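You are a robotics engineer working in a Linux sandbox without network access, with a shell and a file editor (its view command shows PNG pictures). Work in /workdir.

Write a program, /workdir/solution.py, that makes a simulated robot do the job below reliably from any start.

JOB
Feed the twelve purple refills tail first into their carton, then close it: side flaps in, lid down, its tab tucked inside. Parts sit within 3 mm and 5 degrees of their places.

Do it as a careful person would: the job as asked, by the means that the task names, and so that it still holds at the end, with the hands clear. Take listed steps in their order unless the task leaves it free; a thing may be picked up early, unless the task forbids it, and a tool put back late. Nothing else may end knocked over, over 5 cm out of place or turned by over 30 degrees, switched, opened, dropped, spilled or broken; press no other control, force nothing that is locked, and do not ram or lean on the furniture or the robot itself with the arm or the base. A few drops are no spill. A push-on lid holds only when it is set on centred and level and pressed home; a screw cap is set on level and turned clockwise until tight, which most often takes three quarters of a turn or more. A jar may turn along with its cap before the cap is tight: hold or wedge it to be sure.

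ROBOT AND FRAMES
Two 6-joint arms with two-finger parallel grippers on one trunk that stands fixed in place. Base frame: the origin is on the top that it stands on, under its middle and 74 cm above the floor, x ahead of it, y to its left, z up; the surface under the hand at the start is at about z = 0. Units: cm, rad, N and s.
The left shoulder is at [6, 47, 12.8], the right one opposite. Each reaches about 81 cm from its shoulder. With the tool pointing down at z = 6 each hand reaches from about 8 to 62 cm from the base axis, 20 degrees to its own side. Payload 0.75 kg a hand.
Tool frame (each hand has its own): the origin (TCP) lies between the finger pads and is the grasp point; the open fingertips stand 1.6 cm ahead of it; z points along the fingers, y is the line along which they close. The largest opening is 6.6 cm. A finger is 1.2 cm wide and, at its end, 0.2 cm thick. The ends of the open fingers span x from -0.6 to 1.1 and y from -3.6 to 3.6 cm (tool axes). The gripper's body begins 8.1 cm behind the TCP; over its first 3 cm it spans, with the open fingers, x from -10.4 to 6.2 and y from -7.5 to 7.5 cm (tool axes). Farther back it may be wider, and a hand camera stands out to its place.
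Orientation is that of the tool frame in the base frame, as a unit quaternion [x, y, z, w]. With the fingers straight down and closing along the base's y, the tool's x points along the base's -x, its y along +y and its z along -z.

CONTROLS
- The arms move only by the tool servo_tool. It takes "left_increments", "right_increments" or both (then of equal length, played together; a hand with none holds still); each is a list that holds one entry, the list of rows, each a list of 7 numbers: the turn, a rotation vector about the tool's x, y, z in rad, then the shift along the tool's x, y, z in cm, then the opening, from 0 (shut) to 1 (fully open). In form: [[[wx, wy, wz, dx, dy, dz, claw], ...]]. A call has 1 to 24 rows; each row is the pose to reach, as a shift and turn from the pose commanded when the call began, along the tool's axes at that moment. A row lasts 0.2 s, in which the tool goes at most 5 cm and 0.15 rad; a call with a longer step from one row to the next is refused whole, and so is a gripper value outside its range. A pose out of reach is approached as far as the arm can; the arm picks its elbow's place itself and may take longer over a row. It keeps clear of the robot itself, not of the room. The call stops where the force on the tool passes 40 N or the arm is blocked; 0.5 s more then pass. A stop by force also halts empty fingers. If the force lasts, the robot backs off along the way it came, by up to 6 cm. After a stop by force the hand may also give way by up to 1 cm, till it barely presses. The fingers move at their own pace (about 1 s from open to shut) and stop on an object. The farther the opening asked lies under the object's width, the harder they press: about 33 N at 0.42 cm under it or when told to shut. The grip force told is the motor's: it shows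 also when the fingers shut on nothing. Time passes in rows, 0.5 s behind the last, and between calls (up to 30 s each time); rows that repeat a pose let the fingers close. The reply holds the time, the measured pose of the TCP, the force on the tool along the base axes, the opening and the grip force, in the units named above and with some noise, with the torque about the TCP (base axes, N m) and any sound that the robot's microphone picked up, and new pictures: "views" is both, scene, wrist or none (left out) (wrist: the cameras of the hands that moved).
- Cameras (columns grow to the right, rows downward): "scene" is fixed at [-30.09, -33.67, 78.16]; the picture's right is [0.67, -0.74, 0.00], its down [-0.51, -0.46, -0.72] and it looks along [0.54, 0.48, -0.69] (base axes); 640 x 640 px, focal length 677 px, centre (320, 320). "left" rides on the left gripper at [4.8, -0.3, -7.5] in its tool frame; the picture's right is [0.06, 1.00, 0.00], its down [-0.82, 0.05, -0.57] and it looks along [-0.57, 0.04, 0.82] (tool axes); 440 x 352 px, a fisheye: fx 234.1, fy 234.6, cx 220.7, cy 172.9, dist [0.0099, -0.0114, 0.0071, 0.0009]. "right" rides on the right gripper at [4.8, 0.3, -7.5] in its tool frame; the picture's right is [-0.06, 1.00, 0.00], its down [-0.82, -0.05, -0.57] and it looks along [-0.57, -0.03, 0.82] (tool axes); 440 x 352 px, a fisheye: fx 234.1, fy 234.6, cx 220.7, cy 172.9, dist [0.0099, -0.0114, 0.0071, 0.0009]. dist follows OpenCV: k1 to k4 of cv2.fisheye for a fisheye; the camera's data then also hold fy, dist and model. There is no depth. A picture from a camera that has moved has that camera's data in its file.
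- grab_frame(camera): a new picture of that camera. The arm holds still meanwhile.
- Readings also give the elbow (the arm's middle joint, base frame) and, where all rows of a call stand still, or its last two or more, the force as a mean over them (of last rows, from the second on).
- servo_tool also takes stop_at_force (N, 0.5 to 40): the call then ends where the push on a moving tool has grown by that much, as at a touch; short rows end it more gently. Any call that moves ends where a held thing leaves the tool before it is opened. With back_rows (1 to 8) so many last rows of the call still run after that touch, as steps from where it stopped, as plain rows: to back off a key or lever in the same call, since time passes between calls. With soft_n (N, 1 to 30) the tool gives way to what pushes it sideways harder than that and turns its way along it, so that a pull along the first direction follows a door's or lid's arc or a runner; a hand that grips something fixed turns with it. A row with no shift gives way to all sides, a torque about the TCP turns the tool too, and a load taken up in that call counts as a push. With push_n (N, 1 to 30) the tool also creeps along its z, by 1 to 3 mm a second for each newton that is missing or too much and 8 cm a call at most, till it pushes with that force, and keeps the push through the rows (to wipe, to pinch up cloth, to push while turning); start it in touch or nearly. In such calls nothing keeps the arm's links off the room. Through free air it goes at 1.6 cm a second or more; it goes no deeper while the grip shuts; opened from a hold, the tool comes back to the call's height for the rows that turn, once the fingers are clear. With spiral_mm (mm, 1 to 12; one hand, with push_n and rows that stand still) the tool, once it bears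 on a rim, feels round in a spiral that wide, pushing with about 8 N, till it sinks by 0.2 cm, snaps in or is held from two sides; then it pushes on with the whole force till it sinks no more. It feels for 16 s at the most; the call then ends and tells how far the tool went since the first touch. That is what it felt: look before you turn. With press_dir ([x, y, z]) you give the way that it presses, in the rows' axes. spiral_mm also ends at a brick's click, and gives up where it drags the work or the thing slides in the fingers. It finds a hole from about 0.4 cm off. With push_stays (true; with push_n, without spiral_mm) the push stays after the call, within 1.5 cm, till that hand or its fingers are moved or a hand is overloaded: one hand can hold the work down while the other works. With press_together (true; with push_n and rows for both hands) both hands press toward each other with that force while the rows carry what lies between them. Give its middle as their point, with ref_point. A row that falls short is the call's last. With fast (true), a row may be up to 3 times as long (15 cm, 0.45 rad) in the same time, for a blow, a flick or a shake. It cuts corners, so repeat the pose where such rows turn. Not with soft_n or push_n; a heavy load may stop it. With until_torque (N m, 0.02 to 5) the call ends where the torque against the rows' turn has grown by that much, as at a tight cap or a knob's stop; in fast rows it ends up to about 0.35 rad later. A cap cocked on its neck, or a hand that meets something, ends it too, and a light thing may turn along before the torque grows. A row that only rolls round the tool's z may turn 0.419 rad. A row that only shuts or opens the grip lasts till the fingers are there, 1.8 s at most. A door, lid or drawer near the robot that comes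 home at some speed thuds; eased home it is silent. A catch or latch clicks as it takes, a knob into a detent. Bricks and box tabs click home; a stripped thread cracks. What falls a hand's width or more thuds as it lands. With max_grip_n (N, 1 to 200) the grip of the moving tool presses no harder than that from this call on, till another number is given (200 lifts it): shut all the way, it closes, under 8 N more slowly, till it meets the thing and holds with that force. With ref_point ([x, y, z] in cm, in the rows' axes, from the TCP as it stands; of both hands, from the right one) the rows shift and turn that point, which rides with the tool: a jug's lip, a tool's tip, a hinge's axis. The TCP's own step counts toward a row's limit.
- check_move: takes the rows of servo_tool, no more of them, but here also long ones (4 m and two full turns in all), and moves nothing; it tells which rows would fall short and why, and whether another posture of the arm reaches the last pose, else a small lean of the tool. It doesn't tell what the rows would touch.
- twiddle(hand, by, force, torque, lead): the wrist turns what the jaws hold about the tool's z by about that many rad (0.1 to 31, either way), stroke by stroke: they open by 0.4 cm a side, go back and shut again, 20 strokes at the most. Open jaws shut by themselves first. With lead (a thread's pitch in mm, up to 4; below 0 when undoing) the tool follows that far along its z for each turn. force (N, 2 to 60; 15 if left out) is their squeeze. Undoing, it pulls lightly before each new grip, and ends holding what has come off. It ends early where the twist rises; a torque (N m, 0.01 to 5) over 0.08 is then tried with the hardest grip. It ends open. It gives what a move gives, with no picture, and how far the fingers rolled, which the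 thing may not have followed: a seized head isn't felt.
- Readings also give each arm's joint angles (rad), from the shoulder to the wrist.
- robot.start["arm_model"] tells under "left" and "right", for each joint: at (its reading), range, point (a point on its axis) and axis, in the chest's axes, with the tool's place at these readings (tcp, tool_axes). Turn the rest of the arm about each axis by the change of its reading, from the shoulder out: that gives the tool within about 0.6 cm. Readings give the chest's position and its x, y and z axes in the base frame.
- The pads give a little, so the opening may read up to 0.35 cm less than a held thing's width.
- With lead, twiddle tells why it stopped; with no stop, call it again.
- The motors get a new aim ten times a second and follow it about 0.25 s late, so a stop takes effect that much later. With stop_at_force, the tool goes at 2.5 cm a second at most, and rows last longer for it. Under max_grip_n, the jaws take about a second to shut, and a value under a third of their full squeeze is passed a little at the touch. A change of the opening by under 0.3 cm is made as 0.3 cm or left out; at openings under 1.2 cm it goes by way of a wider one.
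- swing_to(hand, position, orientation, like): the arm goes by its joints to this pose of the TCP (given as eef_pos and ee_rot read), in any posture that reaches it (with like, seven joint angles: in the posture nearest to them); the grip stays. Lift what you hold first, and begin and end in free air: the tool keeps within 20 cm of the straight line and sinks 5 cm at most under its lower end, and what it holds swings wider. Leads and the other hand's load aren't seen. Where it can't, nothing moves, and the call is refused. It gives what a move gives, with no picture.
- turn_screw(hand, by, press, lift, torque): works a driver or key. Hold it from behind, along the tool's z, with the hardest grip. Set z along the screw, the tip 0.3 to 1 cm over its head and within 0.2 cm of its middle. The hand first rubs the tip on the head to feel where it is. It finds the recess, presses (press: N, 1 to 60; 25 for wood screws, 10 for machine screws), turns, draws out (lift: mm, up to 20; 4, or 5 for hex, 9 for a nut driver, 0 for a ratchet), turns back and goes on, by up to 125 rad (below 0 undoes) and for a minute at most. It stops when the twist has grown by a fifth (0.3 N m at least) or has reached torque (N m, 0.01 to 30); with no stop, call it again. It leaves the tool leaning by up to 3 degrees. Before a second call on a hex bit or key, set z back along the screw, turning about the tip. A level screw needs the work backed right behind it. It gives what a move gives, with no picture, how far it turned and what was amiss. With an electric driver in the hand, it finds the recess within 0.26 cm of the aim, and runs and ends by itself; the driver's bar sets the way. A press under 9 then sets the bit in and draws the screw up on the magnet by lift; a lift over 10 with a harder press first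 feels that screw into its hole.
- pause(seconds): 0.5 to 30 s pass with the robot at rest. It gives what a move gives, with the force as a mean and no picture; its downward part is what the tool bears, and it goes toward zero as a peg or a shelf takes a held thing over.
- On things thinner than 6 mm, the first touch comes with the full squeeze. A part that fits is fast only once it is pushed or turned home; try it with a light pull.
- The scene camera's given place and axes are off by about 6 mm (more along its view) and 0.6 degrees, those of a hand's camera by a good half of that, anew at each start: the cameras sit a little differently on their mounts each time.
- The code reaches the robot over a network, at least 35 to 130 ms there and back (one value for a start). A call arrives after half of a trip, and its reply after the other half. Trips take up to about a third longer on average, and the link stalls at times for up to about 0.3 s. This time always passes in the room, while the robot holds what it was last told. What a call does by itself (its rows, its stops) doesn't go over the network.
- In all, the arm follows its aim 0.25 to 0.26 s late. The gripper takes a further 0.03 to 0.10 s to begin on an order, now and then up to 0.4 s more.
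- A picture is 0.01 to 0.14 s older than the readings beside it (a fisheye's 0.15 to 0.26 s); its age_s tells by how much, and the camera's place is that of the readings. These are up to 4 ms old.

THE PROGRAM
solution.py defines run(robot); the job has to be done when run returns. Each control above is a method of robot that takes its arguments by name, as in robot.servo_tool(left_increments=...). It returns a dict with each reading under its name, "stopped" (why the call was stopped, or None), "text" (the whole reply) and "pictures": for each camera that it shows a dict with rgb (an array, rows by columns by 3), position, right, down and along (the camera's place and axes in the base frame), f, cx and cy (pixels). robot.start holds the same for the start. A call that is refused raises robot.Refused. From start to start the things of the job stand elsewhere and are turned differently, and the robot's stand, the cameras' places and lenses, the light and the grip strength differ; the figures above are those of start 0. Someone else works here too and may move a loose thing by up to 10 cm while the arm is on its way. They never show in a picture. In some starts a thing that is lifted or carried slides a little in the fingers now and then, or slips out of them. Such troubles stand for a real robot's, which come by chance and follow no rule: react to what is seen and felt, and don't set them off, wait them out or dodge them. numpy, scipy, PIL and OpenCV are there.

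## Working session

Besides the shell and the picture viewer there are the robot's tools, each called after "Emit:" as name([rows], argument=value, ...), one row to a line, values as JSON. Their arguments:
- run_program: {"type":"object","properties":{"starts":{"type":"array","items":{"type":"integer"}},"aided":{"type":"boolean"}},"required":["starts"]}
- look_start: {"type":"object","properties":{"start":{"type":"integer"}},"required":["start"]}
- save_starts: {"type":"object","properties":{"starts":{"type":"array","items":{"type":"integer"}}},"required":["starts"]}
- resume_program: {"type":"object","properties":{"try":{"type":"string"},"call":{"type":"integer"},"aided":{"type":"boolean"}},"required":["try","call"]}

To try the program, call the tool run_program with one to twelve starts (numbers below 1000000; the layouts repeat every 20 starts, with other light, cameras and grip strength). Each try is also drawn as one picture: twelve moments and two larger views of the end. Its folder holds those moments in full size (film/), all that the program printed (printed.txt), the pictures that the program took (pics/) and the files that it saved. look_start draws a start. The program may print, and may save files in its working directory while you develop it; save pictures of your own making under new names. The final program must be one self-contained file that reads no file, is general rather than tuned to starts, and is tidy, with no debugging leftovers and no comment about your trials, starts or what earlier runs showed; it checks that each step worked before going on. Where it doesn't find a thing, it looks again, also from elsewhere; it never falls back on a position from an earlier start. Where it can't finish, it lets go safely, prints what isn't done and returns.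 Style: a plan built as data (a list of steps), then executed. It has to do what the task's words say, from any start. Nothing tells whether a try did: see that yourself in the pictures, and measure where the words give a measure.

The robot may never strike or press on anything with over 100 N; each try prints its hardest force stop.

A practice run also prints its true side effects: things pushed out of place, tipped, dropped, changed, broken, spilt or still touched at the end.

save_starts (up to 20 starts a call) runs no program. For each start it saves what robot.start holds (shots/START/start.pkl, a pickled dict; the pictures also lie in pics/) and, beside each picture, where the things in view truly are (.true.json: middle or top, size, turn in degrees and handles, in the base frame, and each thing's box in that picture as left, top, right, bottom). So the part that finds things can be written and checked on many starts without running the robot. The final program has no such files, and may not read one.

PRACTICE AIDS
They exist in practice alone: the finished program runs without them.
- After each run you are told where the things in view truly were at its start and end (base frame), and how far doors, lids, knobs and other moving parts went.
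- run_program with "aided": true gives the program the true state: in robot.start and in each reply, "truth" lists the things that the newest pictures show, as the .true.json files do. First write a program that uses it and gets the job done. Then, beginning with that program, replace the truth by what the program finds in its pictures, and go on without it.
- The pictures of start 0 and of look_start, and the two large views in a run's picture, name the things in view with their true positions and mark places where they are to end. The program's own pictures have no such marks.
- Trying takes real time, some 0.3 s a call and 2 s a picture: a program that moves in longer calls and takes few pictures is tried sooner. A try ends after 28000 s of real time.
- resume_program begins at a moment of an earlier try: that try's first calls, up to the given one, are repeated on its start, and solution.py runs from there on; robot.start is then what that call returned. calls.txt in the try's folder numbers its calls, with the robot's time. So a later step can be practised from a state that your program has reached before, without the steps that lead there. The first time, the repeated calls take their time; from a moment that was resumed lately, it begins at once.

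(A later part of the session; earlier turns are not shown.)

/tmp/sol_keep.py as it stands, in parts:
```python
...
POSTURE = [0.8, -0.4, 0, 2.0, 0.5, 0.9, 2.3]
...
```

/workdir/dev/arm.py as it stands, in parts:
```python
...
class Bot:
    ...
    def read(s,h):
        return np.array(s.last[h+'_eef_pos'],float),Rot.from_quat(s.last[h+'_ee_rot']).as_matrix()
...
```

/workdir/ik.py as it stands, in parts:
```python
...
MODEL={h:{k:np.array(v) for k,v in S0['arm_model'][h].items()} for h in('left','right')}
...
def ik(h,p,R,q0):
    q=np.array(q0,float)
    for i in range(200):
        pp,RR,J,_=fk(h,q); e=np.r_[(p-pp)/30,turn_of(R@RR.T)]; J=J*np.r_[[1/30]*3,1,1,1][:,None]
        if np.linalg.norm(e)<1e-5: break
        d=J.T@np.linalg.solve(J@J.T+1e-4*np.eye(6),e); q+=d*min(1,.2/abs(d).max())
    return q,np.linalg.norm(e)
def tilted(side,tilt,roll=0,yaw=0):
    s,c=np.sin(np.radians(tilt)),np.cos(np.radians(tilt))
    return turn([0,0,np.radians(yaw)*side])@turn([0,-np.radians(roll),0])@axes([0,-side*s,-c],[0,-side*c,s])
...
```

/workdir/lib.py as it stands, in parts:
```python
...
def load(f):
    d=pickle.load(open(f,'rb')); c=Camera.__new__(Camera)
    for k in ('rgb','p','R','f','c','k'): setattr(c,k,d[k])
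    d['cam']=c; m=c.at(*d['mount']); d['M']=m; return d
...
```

View /workdir/v/a.png

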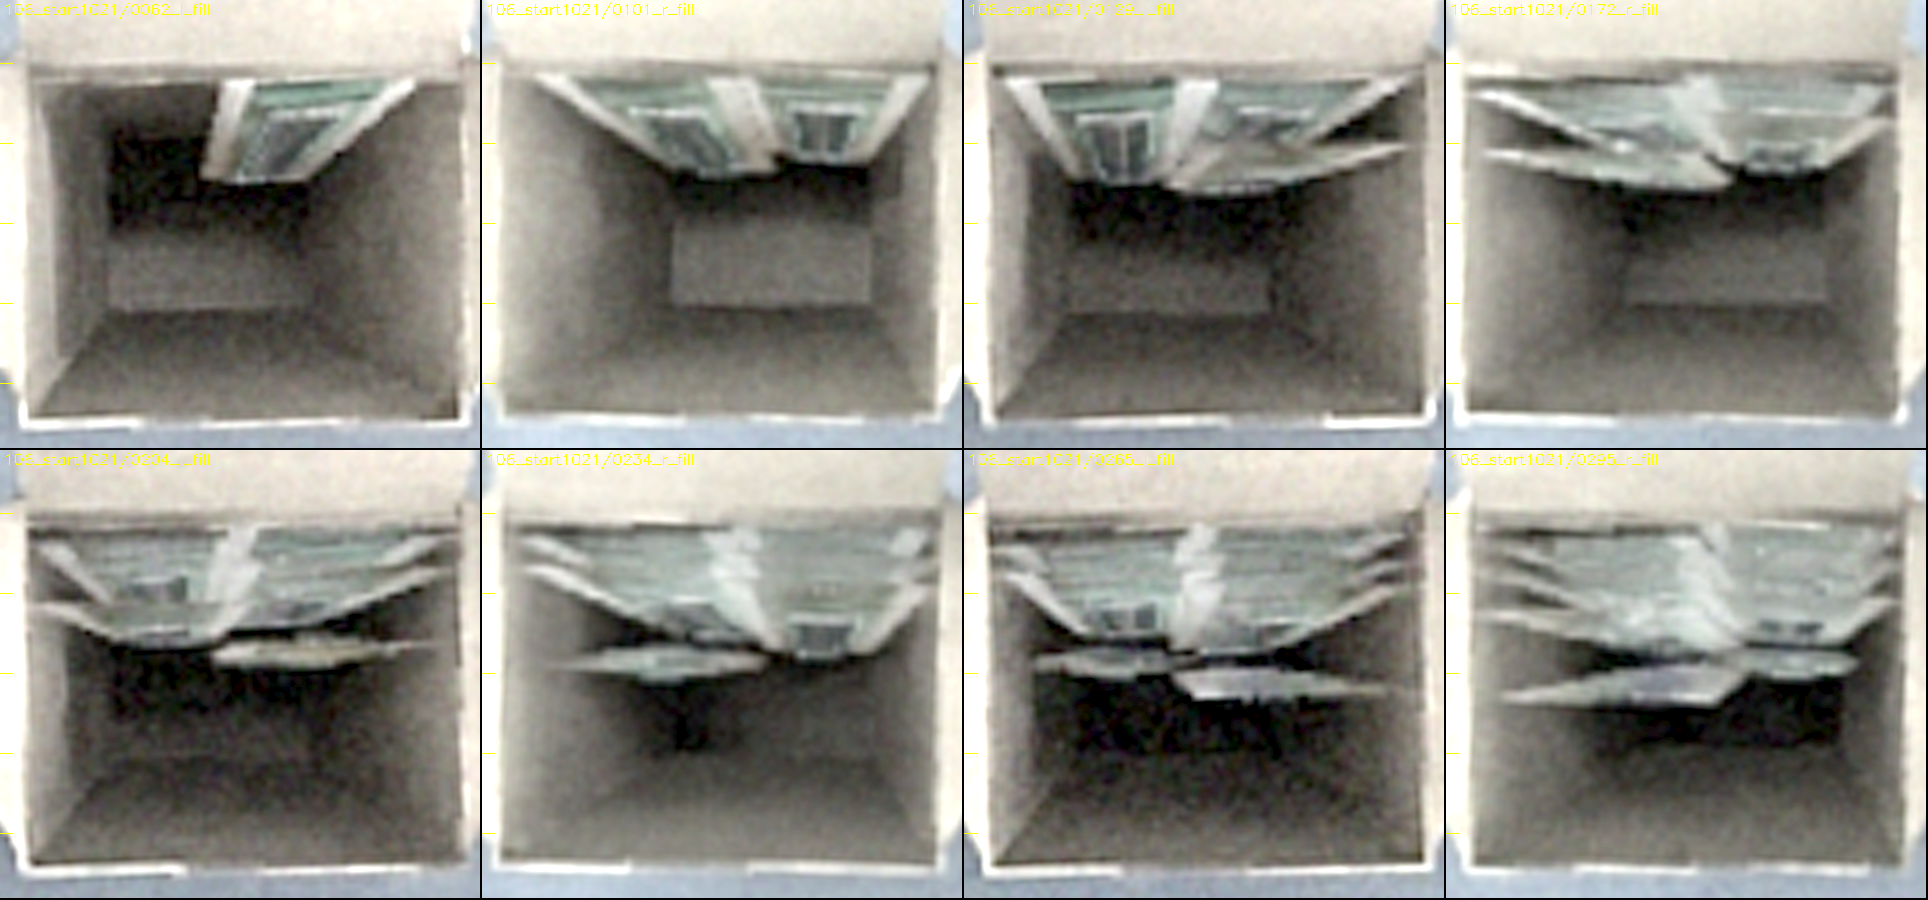

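```bash
cd /workdir && cat ik.py | head -70; python3 -c "
import pickle
d=pickle.load(open('shots/0/start.pkl','rb'))
for k,v in d['arm_model']['left'].items(): print(k,v)
"
```

```text
exec(open('/workdir/lib.py').read())
S0=pickle.load(open('/workdir/shots/0/start.pkl','rb'))
MODEL={h:{k:np.array(v) for k,v in S0['arm_model'][h].items()} for h in('left','right')}
CH=np.array(S0['chest position']); O=np.array([18.8,.5,0])
def fk(h,q):
    m=MODEL[h]; R,t,lines=np.eye(3),np.zeros(3),[]
    for ax,pt,an in zip(m['axis'],m['point'],q-m['at']):
        lines.append((R@ax,R@pt+t)); s=turn(ax*an); t,R=t+R@(pt-s@pt),R@s
    tcp=R@m['tcp']+t; J=np.array([np.r_[np.cross(a,tcp-o),a] for a,o in lines]).T
    return tcp+CH-O,R@m['tool_axes'].T,J,[o+CH-O for a,o in lines]
def ik(h,p,R,q0):
    q=np.array(q0,float)
    for i in range(200):
        pp,RR,J,_=fk(h,q); e=np.r_[(p-pp)/30,turn_of(R@RR.T)]; J=J*np.r_[[1/30]*3,1,1,1][:,None]
        if np.linalg.norm(e)<1e-5: break
        d=J.T@np.linalg.solve(J@J.T+1e-4*np.eye(6),e); q+=d*min(1,.2/abs(d).max())
    return q,np.linalg.norm(e)
def tilted(side,tilt,roll=0,yaw=0):
    s,c=np.sin(np.radians(tilt)),np.cos(np.radians(tilt))
    return turn([0,0,np.radians(yaw)*side])@turn([0,-np.radians(roll),0])@axes([0,-side*s,-c],[0,-side*c,s])
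if __name__=='__main__':
    q=np.array(S0['right_joint angles']); p,R,_,_=fk('right',q); print(p+O,S0['right_eef_pos'],Rotation.from_matrix(R).as_quat(),S0['right_ee_rot'])
    for tilt,roll,yaw in [(40,0,0),(55,0,0),(72,0,0),(72,20,0),(72,35,0),(40,-20,0),(40,-40,0),(40,20,0),(40,40,0),(30,40,0),(30,60,0),(40,0,30),(40,0,60),(40,0,90),(55,0,90),(65,0,90),(65,0,70),(65,0,50),(90,0,70),(40,0,-30),(60,0,-30),(80,0,-30)]:
        R=tilted(-1,tilt,roll,yaw); p=np.array([0,-1,20.3])-R@TIP; q=np.array(POSTURE)
        for t in np.linspace(.1,1,10): q,e=ik('right',p,tilted(-1,40+(tilt-40)*t,roll*t,yaw*t),q)
        print(tilt,roll,yaw,q,round(e,4),'wrist',fk('right',q)[3][5],'z',R[:,2])
at [1.0451, 0.22916, 0.0, 1.03184, 0.00157, 1.90066, 1.03969]
range [[-3.05433, 3.05433], [-1.81514, 1.22173], [0.0, 0.0], [0.03491, 3.10669], [-3.05433, 3.05433], [-1.8326, 2.19911], [-3.05433, 3.05433]]
point [[6.0, 47.0, -4.8], [6.0, 47.0, 0.0], [6.0, 47.0, 0.0], [12.33, 36.09, 27.87], [21.89, 19.61, 33.96], [26.67, 11.38, 37.01], [26.55, 11.55, 26.54]]
axis [[0.0, 0.0, -1.0], [0.865, 0.5018, 0.0], [0.0, 0.0, 0.0], [0.865, 0.5018, 0.0], [-0.4779, 0.8238, -0.3049], [0.8652, 0.5014, -0.0015], [0.0113, -0.0166, 0.9998]]
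slides [False, False, False, False, False, False, False]
tcp [26.45, 11.71, 17.04]
tool_axes [[-0.9999, 0.0051, 0.0106], [0.0053, 0.9999, 0.0165], [-0.0105, 0.0166, -0.9998]]
```

```bash
cd /workdir && cat > t52.py <<'E'
exec(open('/workdir/ik.py').read().split("if __name__")[0])
for y0 in (-5,0,5):
  for tilt in (40,34,28,22,16):
    out=[]
    for (x,y,z) in ((-4,23.2,19.3),(4,23.2,19.3),(-4,23.2,41),(-4,14,41),(4,14,41),(-1,7,41),(-1.8,-.3,41),(0,-.6,39),(0,-.6,20.3)):
        R=tilted(1,tilt); p=np.array([x,y+y0,z]); q=np.array(POSTURE)*1.
        for t in np.linspace(0,1,8): q,e=ik('left',np.array([0,10,28])*(1-t)+t*p,tilted(1,40+(tilt-40)*t),q)
        m=MODEL['left']['range']; slack=np.minimum(q-m[:,0],m[:,1]-q); slack[2]=9
        out.append('%s j%d %.2f w%.2f'%('ok' if e<1e-3 else 'NO',slack.argmin(),slack.min(),q[5]))
    print(y0,tilt,' | '.join(out))
E
python3 t52.py
```

```text
-5 40 ok j6 0.67 w0.78 | ok j3 0.86 w0.89 | ok j6 0.37 w1.44 | ok j6 0.23 w1.35 | ok j6 0.45 w1.42 | ok j6 0.23 w1.38 | ok j6 0.14 w1.51 | ok j6 0.19 w1.42 | ok j6 0.38 w0.74
-5 34 ok j6 0.54 w0.87 | ok j6 0.91 w0.95 | ok j6 0.32 w1.55 | ok j6 0.20 w1.50 | ok j6 0.40 w1.56 | ok j6 0.20 w1.56 | NO j6 0.11 w1.74 | ok j6 0.14 w1.74 | ok j6 0.30 w0.89
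-5 28 ok j6 0.44 w0.96 | ok j6 0.78 w1.02 | ok j6 0.28 w1.67 | ok j6 0.17 w1.64 | ok j6 0.36 w1.71 | ok j6 0.17 w1.76 | NO j3 0.02 w1.97 | NO j6 0.13 w1.86 | ok j6 0.25 w1.05
-5 22 ok j6 0.37 w1.06 | ok j6 0.68 w1.10 | ok j6 0.25 w1.78 | ok j6 0.15 w1.79 | ok j5 0.33 w1.87 | NO j6 0.15 w1.99 | NO j6 0.11 w1.90 | NO j3 -0.01 w2.04 | ok j6 0.21 w1.21
-5 16 ok j6 0.31 w1.16 | ok j6 0.60 w1.19 | ok j6 0.23 w1.90 | ok j6 0.14 w1.96 | ok j5 0.15 w2.05 | NO j5 0.04 w2.16 | NO j6 0.11 w2.08 | NO j6 0.14 w2.01 | ok j6 0.19 w1.38
0 40 ok j3 0.65 w0.93 | ok j3 0.78 w1.03 | ok j6 0.50 w1.54 | ok j6 0.29 w1.39 | ok j6 0.54 w1.46 | ok j6 0.29 w1.37 | ok j6 0.19 w1.40 | ok j6 0.25 w1.33 | ok j6 0.47 w0.70
0 34 ok j6 0.69 w0.99 | ok j3 0.84 w1.05 | ok j6 0.43 w1.63 | ok j6 0.26 w1.51 | ok j6 0.49 w1.58 | ok j6 0.26 w1.52 | ok j6 0.16 w1.59 | ok j6 0.21 w1.51 | ok j6 0.37 w0.84
0 28 ok j6 0.57 w1.05 | ok j3 0.90 w1.10 | ok j6 0.38 w1.72 | ok j6 0.22 w1.64 | ok j6 0.45 w1.70 | ok j6 0.23 w1.67 | ok j6 0.13 w1.84 | ok j6 0.18 w1.72 | ok j6 0.31 w0.99
0 22 ok j6 0.48 w1.13 | ok j6 0.82 w1.16 | ok j6 0.34 w1.82 | ok j6 0.20 w1.77 | ok j5 0.37 w1.83 | ok j6 0.21 w1.84 | NO j6 0.12 w2.02 | NO j6 0.16 w1.94 | ok j6 0.26 w1.13
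0 16 ok j6 0.40 w1.21 | ok j6 0.72 w1.22 | ok j5 0.27 w1.93 | ok j6 0.19 w1.91 | ok j5 0.24 w1.96 | ok j5 0.17 w2.03 | NO j5 0.11 w2.09 | NO j5 0.06 w2.14 | ok j6 0.23 w1.28
5 40 ok j3 0.59 w1.18 | ok j3 0.73 w1.20 | ok j5 0.49 w1.71 | ok j6 0.39 w1.45 | ok j6 0.66 w1.53 | ok j6 0.37 w1.39 | ok j6 0.24 w1.37 | ok j6 0.31 w1.31 | ok j6 0.56 w0.70
5 34 ok j3 0.64 w1.18 | ok j3 0.78 w1.20 | ok j5 0.44 w1.76 | ok j6 0.34 w1.56 | ok j5 0.58 w1.62 | ok j6 0.32 w1.52 | ok j6 0.21 w1.52 | ok j6 0.27 w1.46 | ok j6 0.45 w0.83
5 28 ok j3 0.70 w1.20 | ok j3 0.83 w1.21 | ok j5 0.38 w1.82 | ok j6 0.30 w1.67 | ok j5 0.48 w1.72 | ok j6 0.29 w1.66 | ok j6 0.19 w1.69 | ok j6 0.24 w1.62 | ok j6 0.37 w0.96
5 22 ok j6 0.64 w1.24 | ok j3 0.88 w1.24 | ok j5 0.30 w1.90 | ok j6 0.27 w1.79 | ok j5 0.37 w1.83 | ok j6 0.26 w1.79 | ok j6 0.16 w1.88 | ok j6 0.21 w1.79 | ok j6 0.31 w1.09
5 16 ok j6 0.54 w1.30 | ok j6 0.88 w1.28 | ok j5 0.22 w1.98 | ok j6 0.24 w1.90 | ok j5 0.26 w1.94 | ok j6 0.25 w1.94 | NO j5 -0.01 w2.21 | ok j6 0.20 w1.99 | ok j6 0.27 w1.22
```

```bash
cd /workdir; ls; ls src; wc -l src/*.py; cat mk.sh
```

```text
__pycache__
ba.pkl
ba.py
cl.sh
cy.py
dev
dump.py
fc.py
fl.py
fs.py
ft.py
fu.py
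hs.py
ik.py
lib.py
mk.sh
mont.py
ob2.py
obs.py
ov.py
pics
pv.py
runs
shots
show.py
sim1.py
solution.py
src
src_old1
src_old2
src_old3
st.sh
start0
sw.py
sx.py
sy.py
t1.py
t10.py
t11.py
t12.py
t13.py
t14.py
t15.py
t16.py
t17.py
t18.py
t19.py
t2.py
t20.py
t21.py
t22.py
t23.py
t24.py
t25.py
t26.py
t27.py
t28.py
t29.py
t3.py
t30.py
t31.py
t32.py
t33.py
t34.py
t35.py
t36.py
t37.py
t38.py
t39.py
t4.py
t40.py
t41.py
t42.py
t43.py
t44.py
t45.py
t46.py
t47.py
t48.py
t49.py
t5.py
t50.py
t51.py
t52.py
t6.py
t7.py
t8.py
t9.py
tl.py
tv.py
v
a_geo.py
b_board.py
c_arm.py
closure_ok.txt
d_job.py
e10.py
e11.py
e12.py
e13.py
e14.py
e15.py
e16.py
e17.py
e18.py
e19.py
e20.py
e21.py
e22.py
e23.py
e24.py
e25.py
e26.py
e27.py
e28.py
e29.py
e30.py
e31.py
e32.py
e33.py
e34.py
e35.py
e36.py
e37.py
e38.py
e39.py
e40.py
e41.py
e42.py
e43.py
e44.py
e45.py
e46.py
e47.py
e48.py
e49.py
e5.py
e50.py
e51.py
e52.py
e53.py
e54.py
e55.py
e56.py
e57.py
e58.py
e59.py
e60.py
e61.py
e62.py
e62a.py
e63.py
e64.py
e65.py
e66.py
e67.py
e68.py
e69.py
e7.py
e70.py
e71.py
e72.py
e73.py
e74.py
e75.py
e76.py
e8.py
e9.py
s_state.py
y_close.py
y_fill.py
y_ob.py
z_dbg.py
   126 src/a_geo.py
   193 src/b_board.py
   318 src/c_arm.py
   425 src/d_job.py
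    54 src/e10.py
    17 src/e11.py
    42 src/e12.py
    19 src/e13.py
    58 src/e14.py
    59 src/e15.py
     9 src/e16.py
    17 src/e17.py
    18 src/e18.py
    12 src/e19.py
    16 src/e20.py
    15 src/e21.py
    19 src/e22.py
    58 src/e23.py
    85 src/e24.py
    23 src/e25.py
    22 src/e26.py
    13 src/e27.py
    79 src/e28.py
    10 src/e29.py
     1 src/e30.py
     9 src/e31.py
     1 src/e32.py
    16 src/e33.py
    16 src/e34.py
    45 src/e35.py
    56 src/e36.py
    34 src/e37.py
    17 src/e38.py
    14 src/e39.py
    56 src/e40.py
    66 src/e41.py
    22 src/e42.py
    21 src/e43.py
    23 src/e44.py
    10 src/e45.py
    28 src/e46.py
    56 src/e47.py
    22 src/e48.py
    23 src/e49.py
    45 src/e5.py
    55 src/e50.py
    14 src/e51.py
    46 src/e52.py
    32 src/e53.py
    12 src/e54.py
    21 src/e55.py
    67 src/e56.py
     7 src/e57.py
    85 src/e58.py
    15 src/e59.py
    19 src/e60.py
   127 src/e61.py
    25 src/e62.py
     1 src/e62a.py
    21 src/e63.py
    70 src/e64.py
    77 src/e65.py
    86 src/e66.py
    95 src/e67.py
    94 src/e68.py
    15 src/e69.py
    29 src/e7.py
    88 src/e70.py
   108 src/e71.py
   108 src/e72.py
    29 src/e73.py
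     7 src/e74.py
    18 src/e75.py
    99 src/e76.py
    34 src/e8.py
    19 src/e9.py
     1 src/s_state.py
    34 src/y_close.py
    20 src/y_fill.py
    29 src/y_ob.py
   114 src/z_dbg.py
  4009 total
#!/bin/sh
cd /workdir/src; cat "$@" > ../solution.py
```

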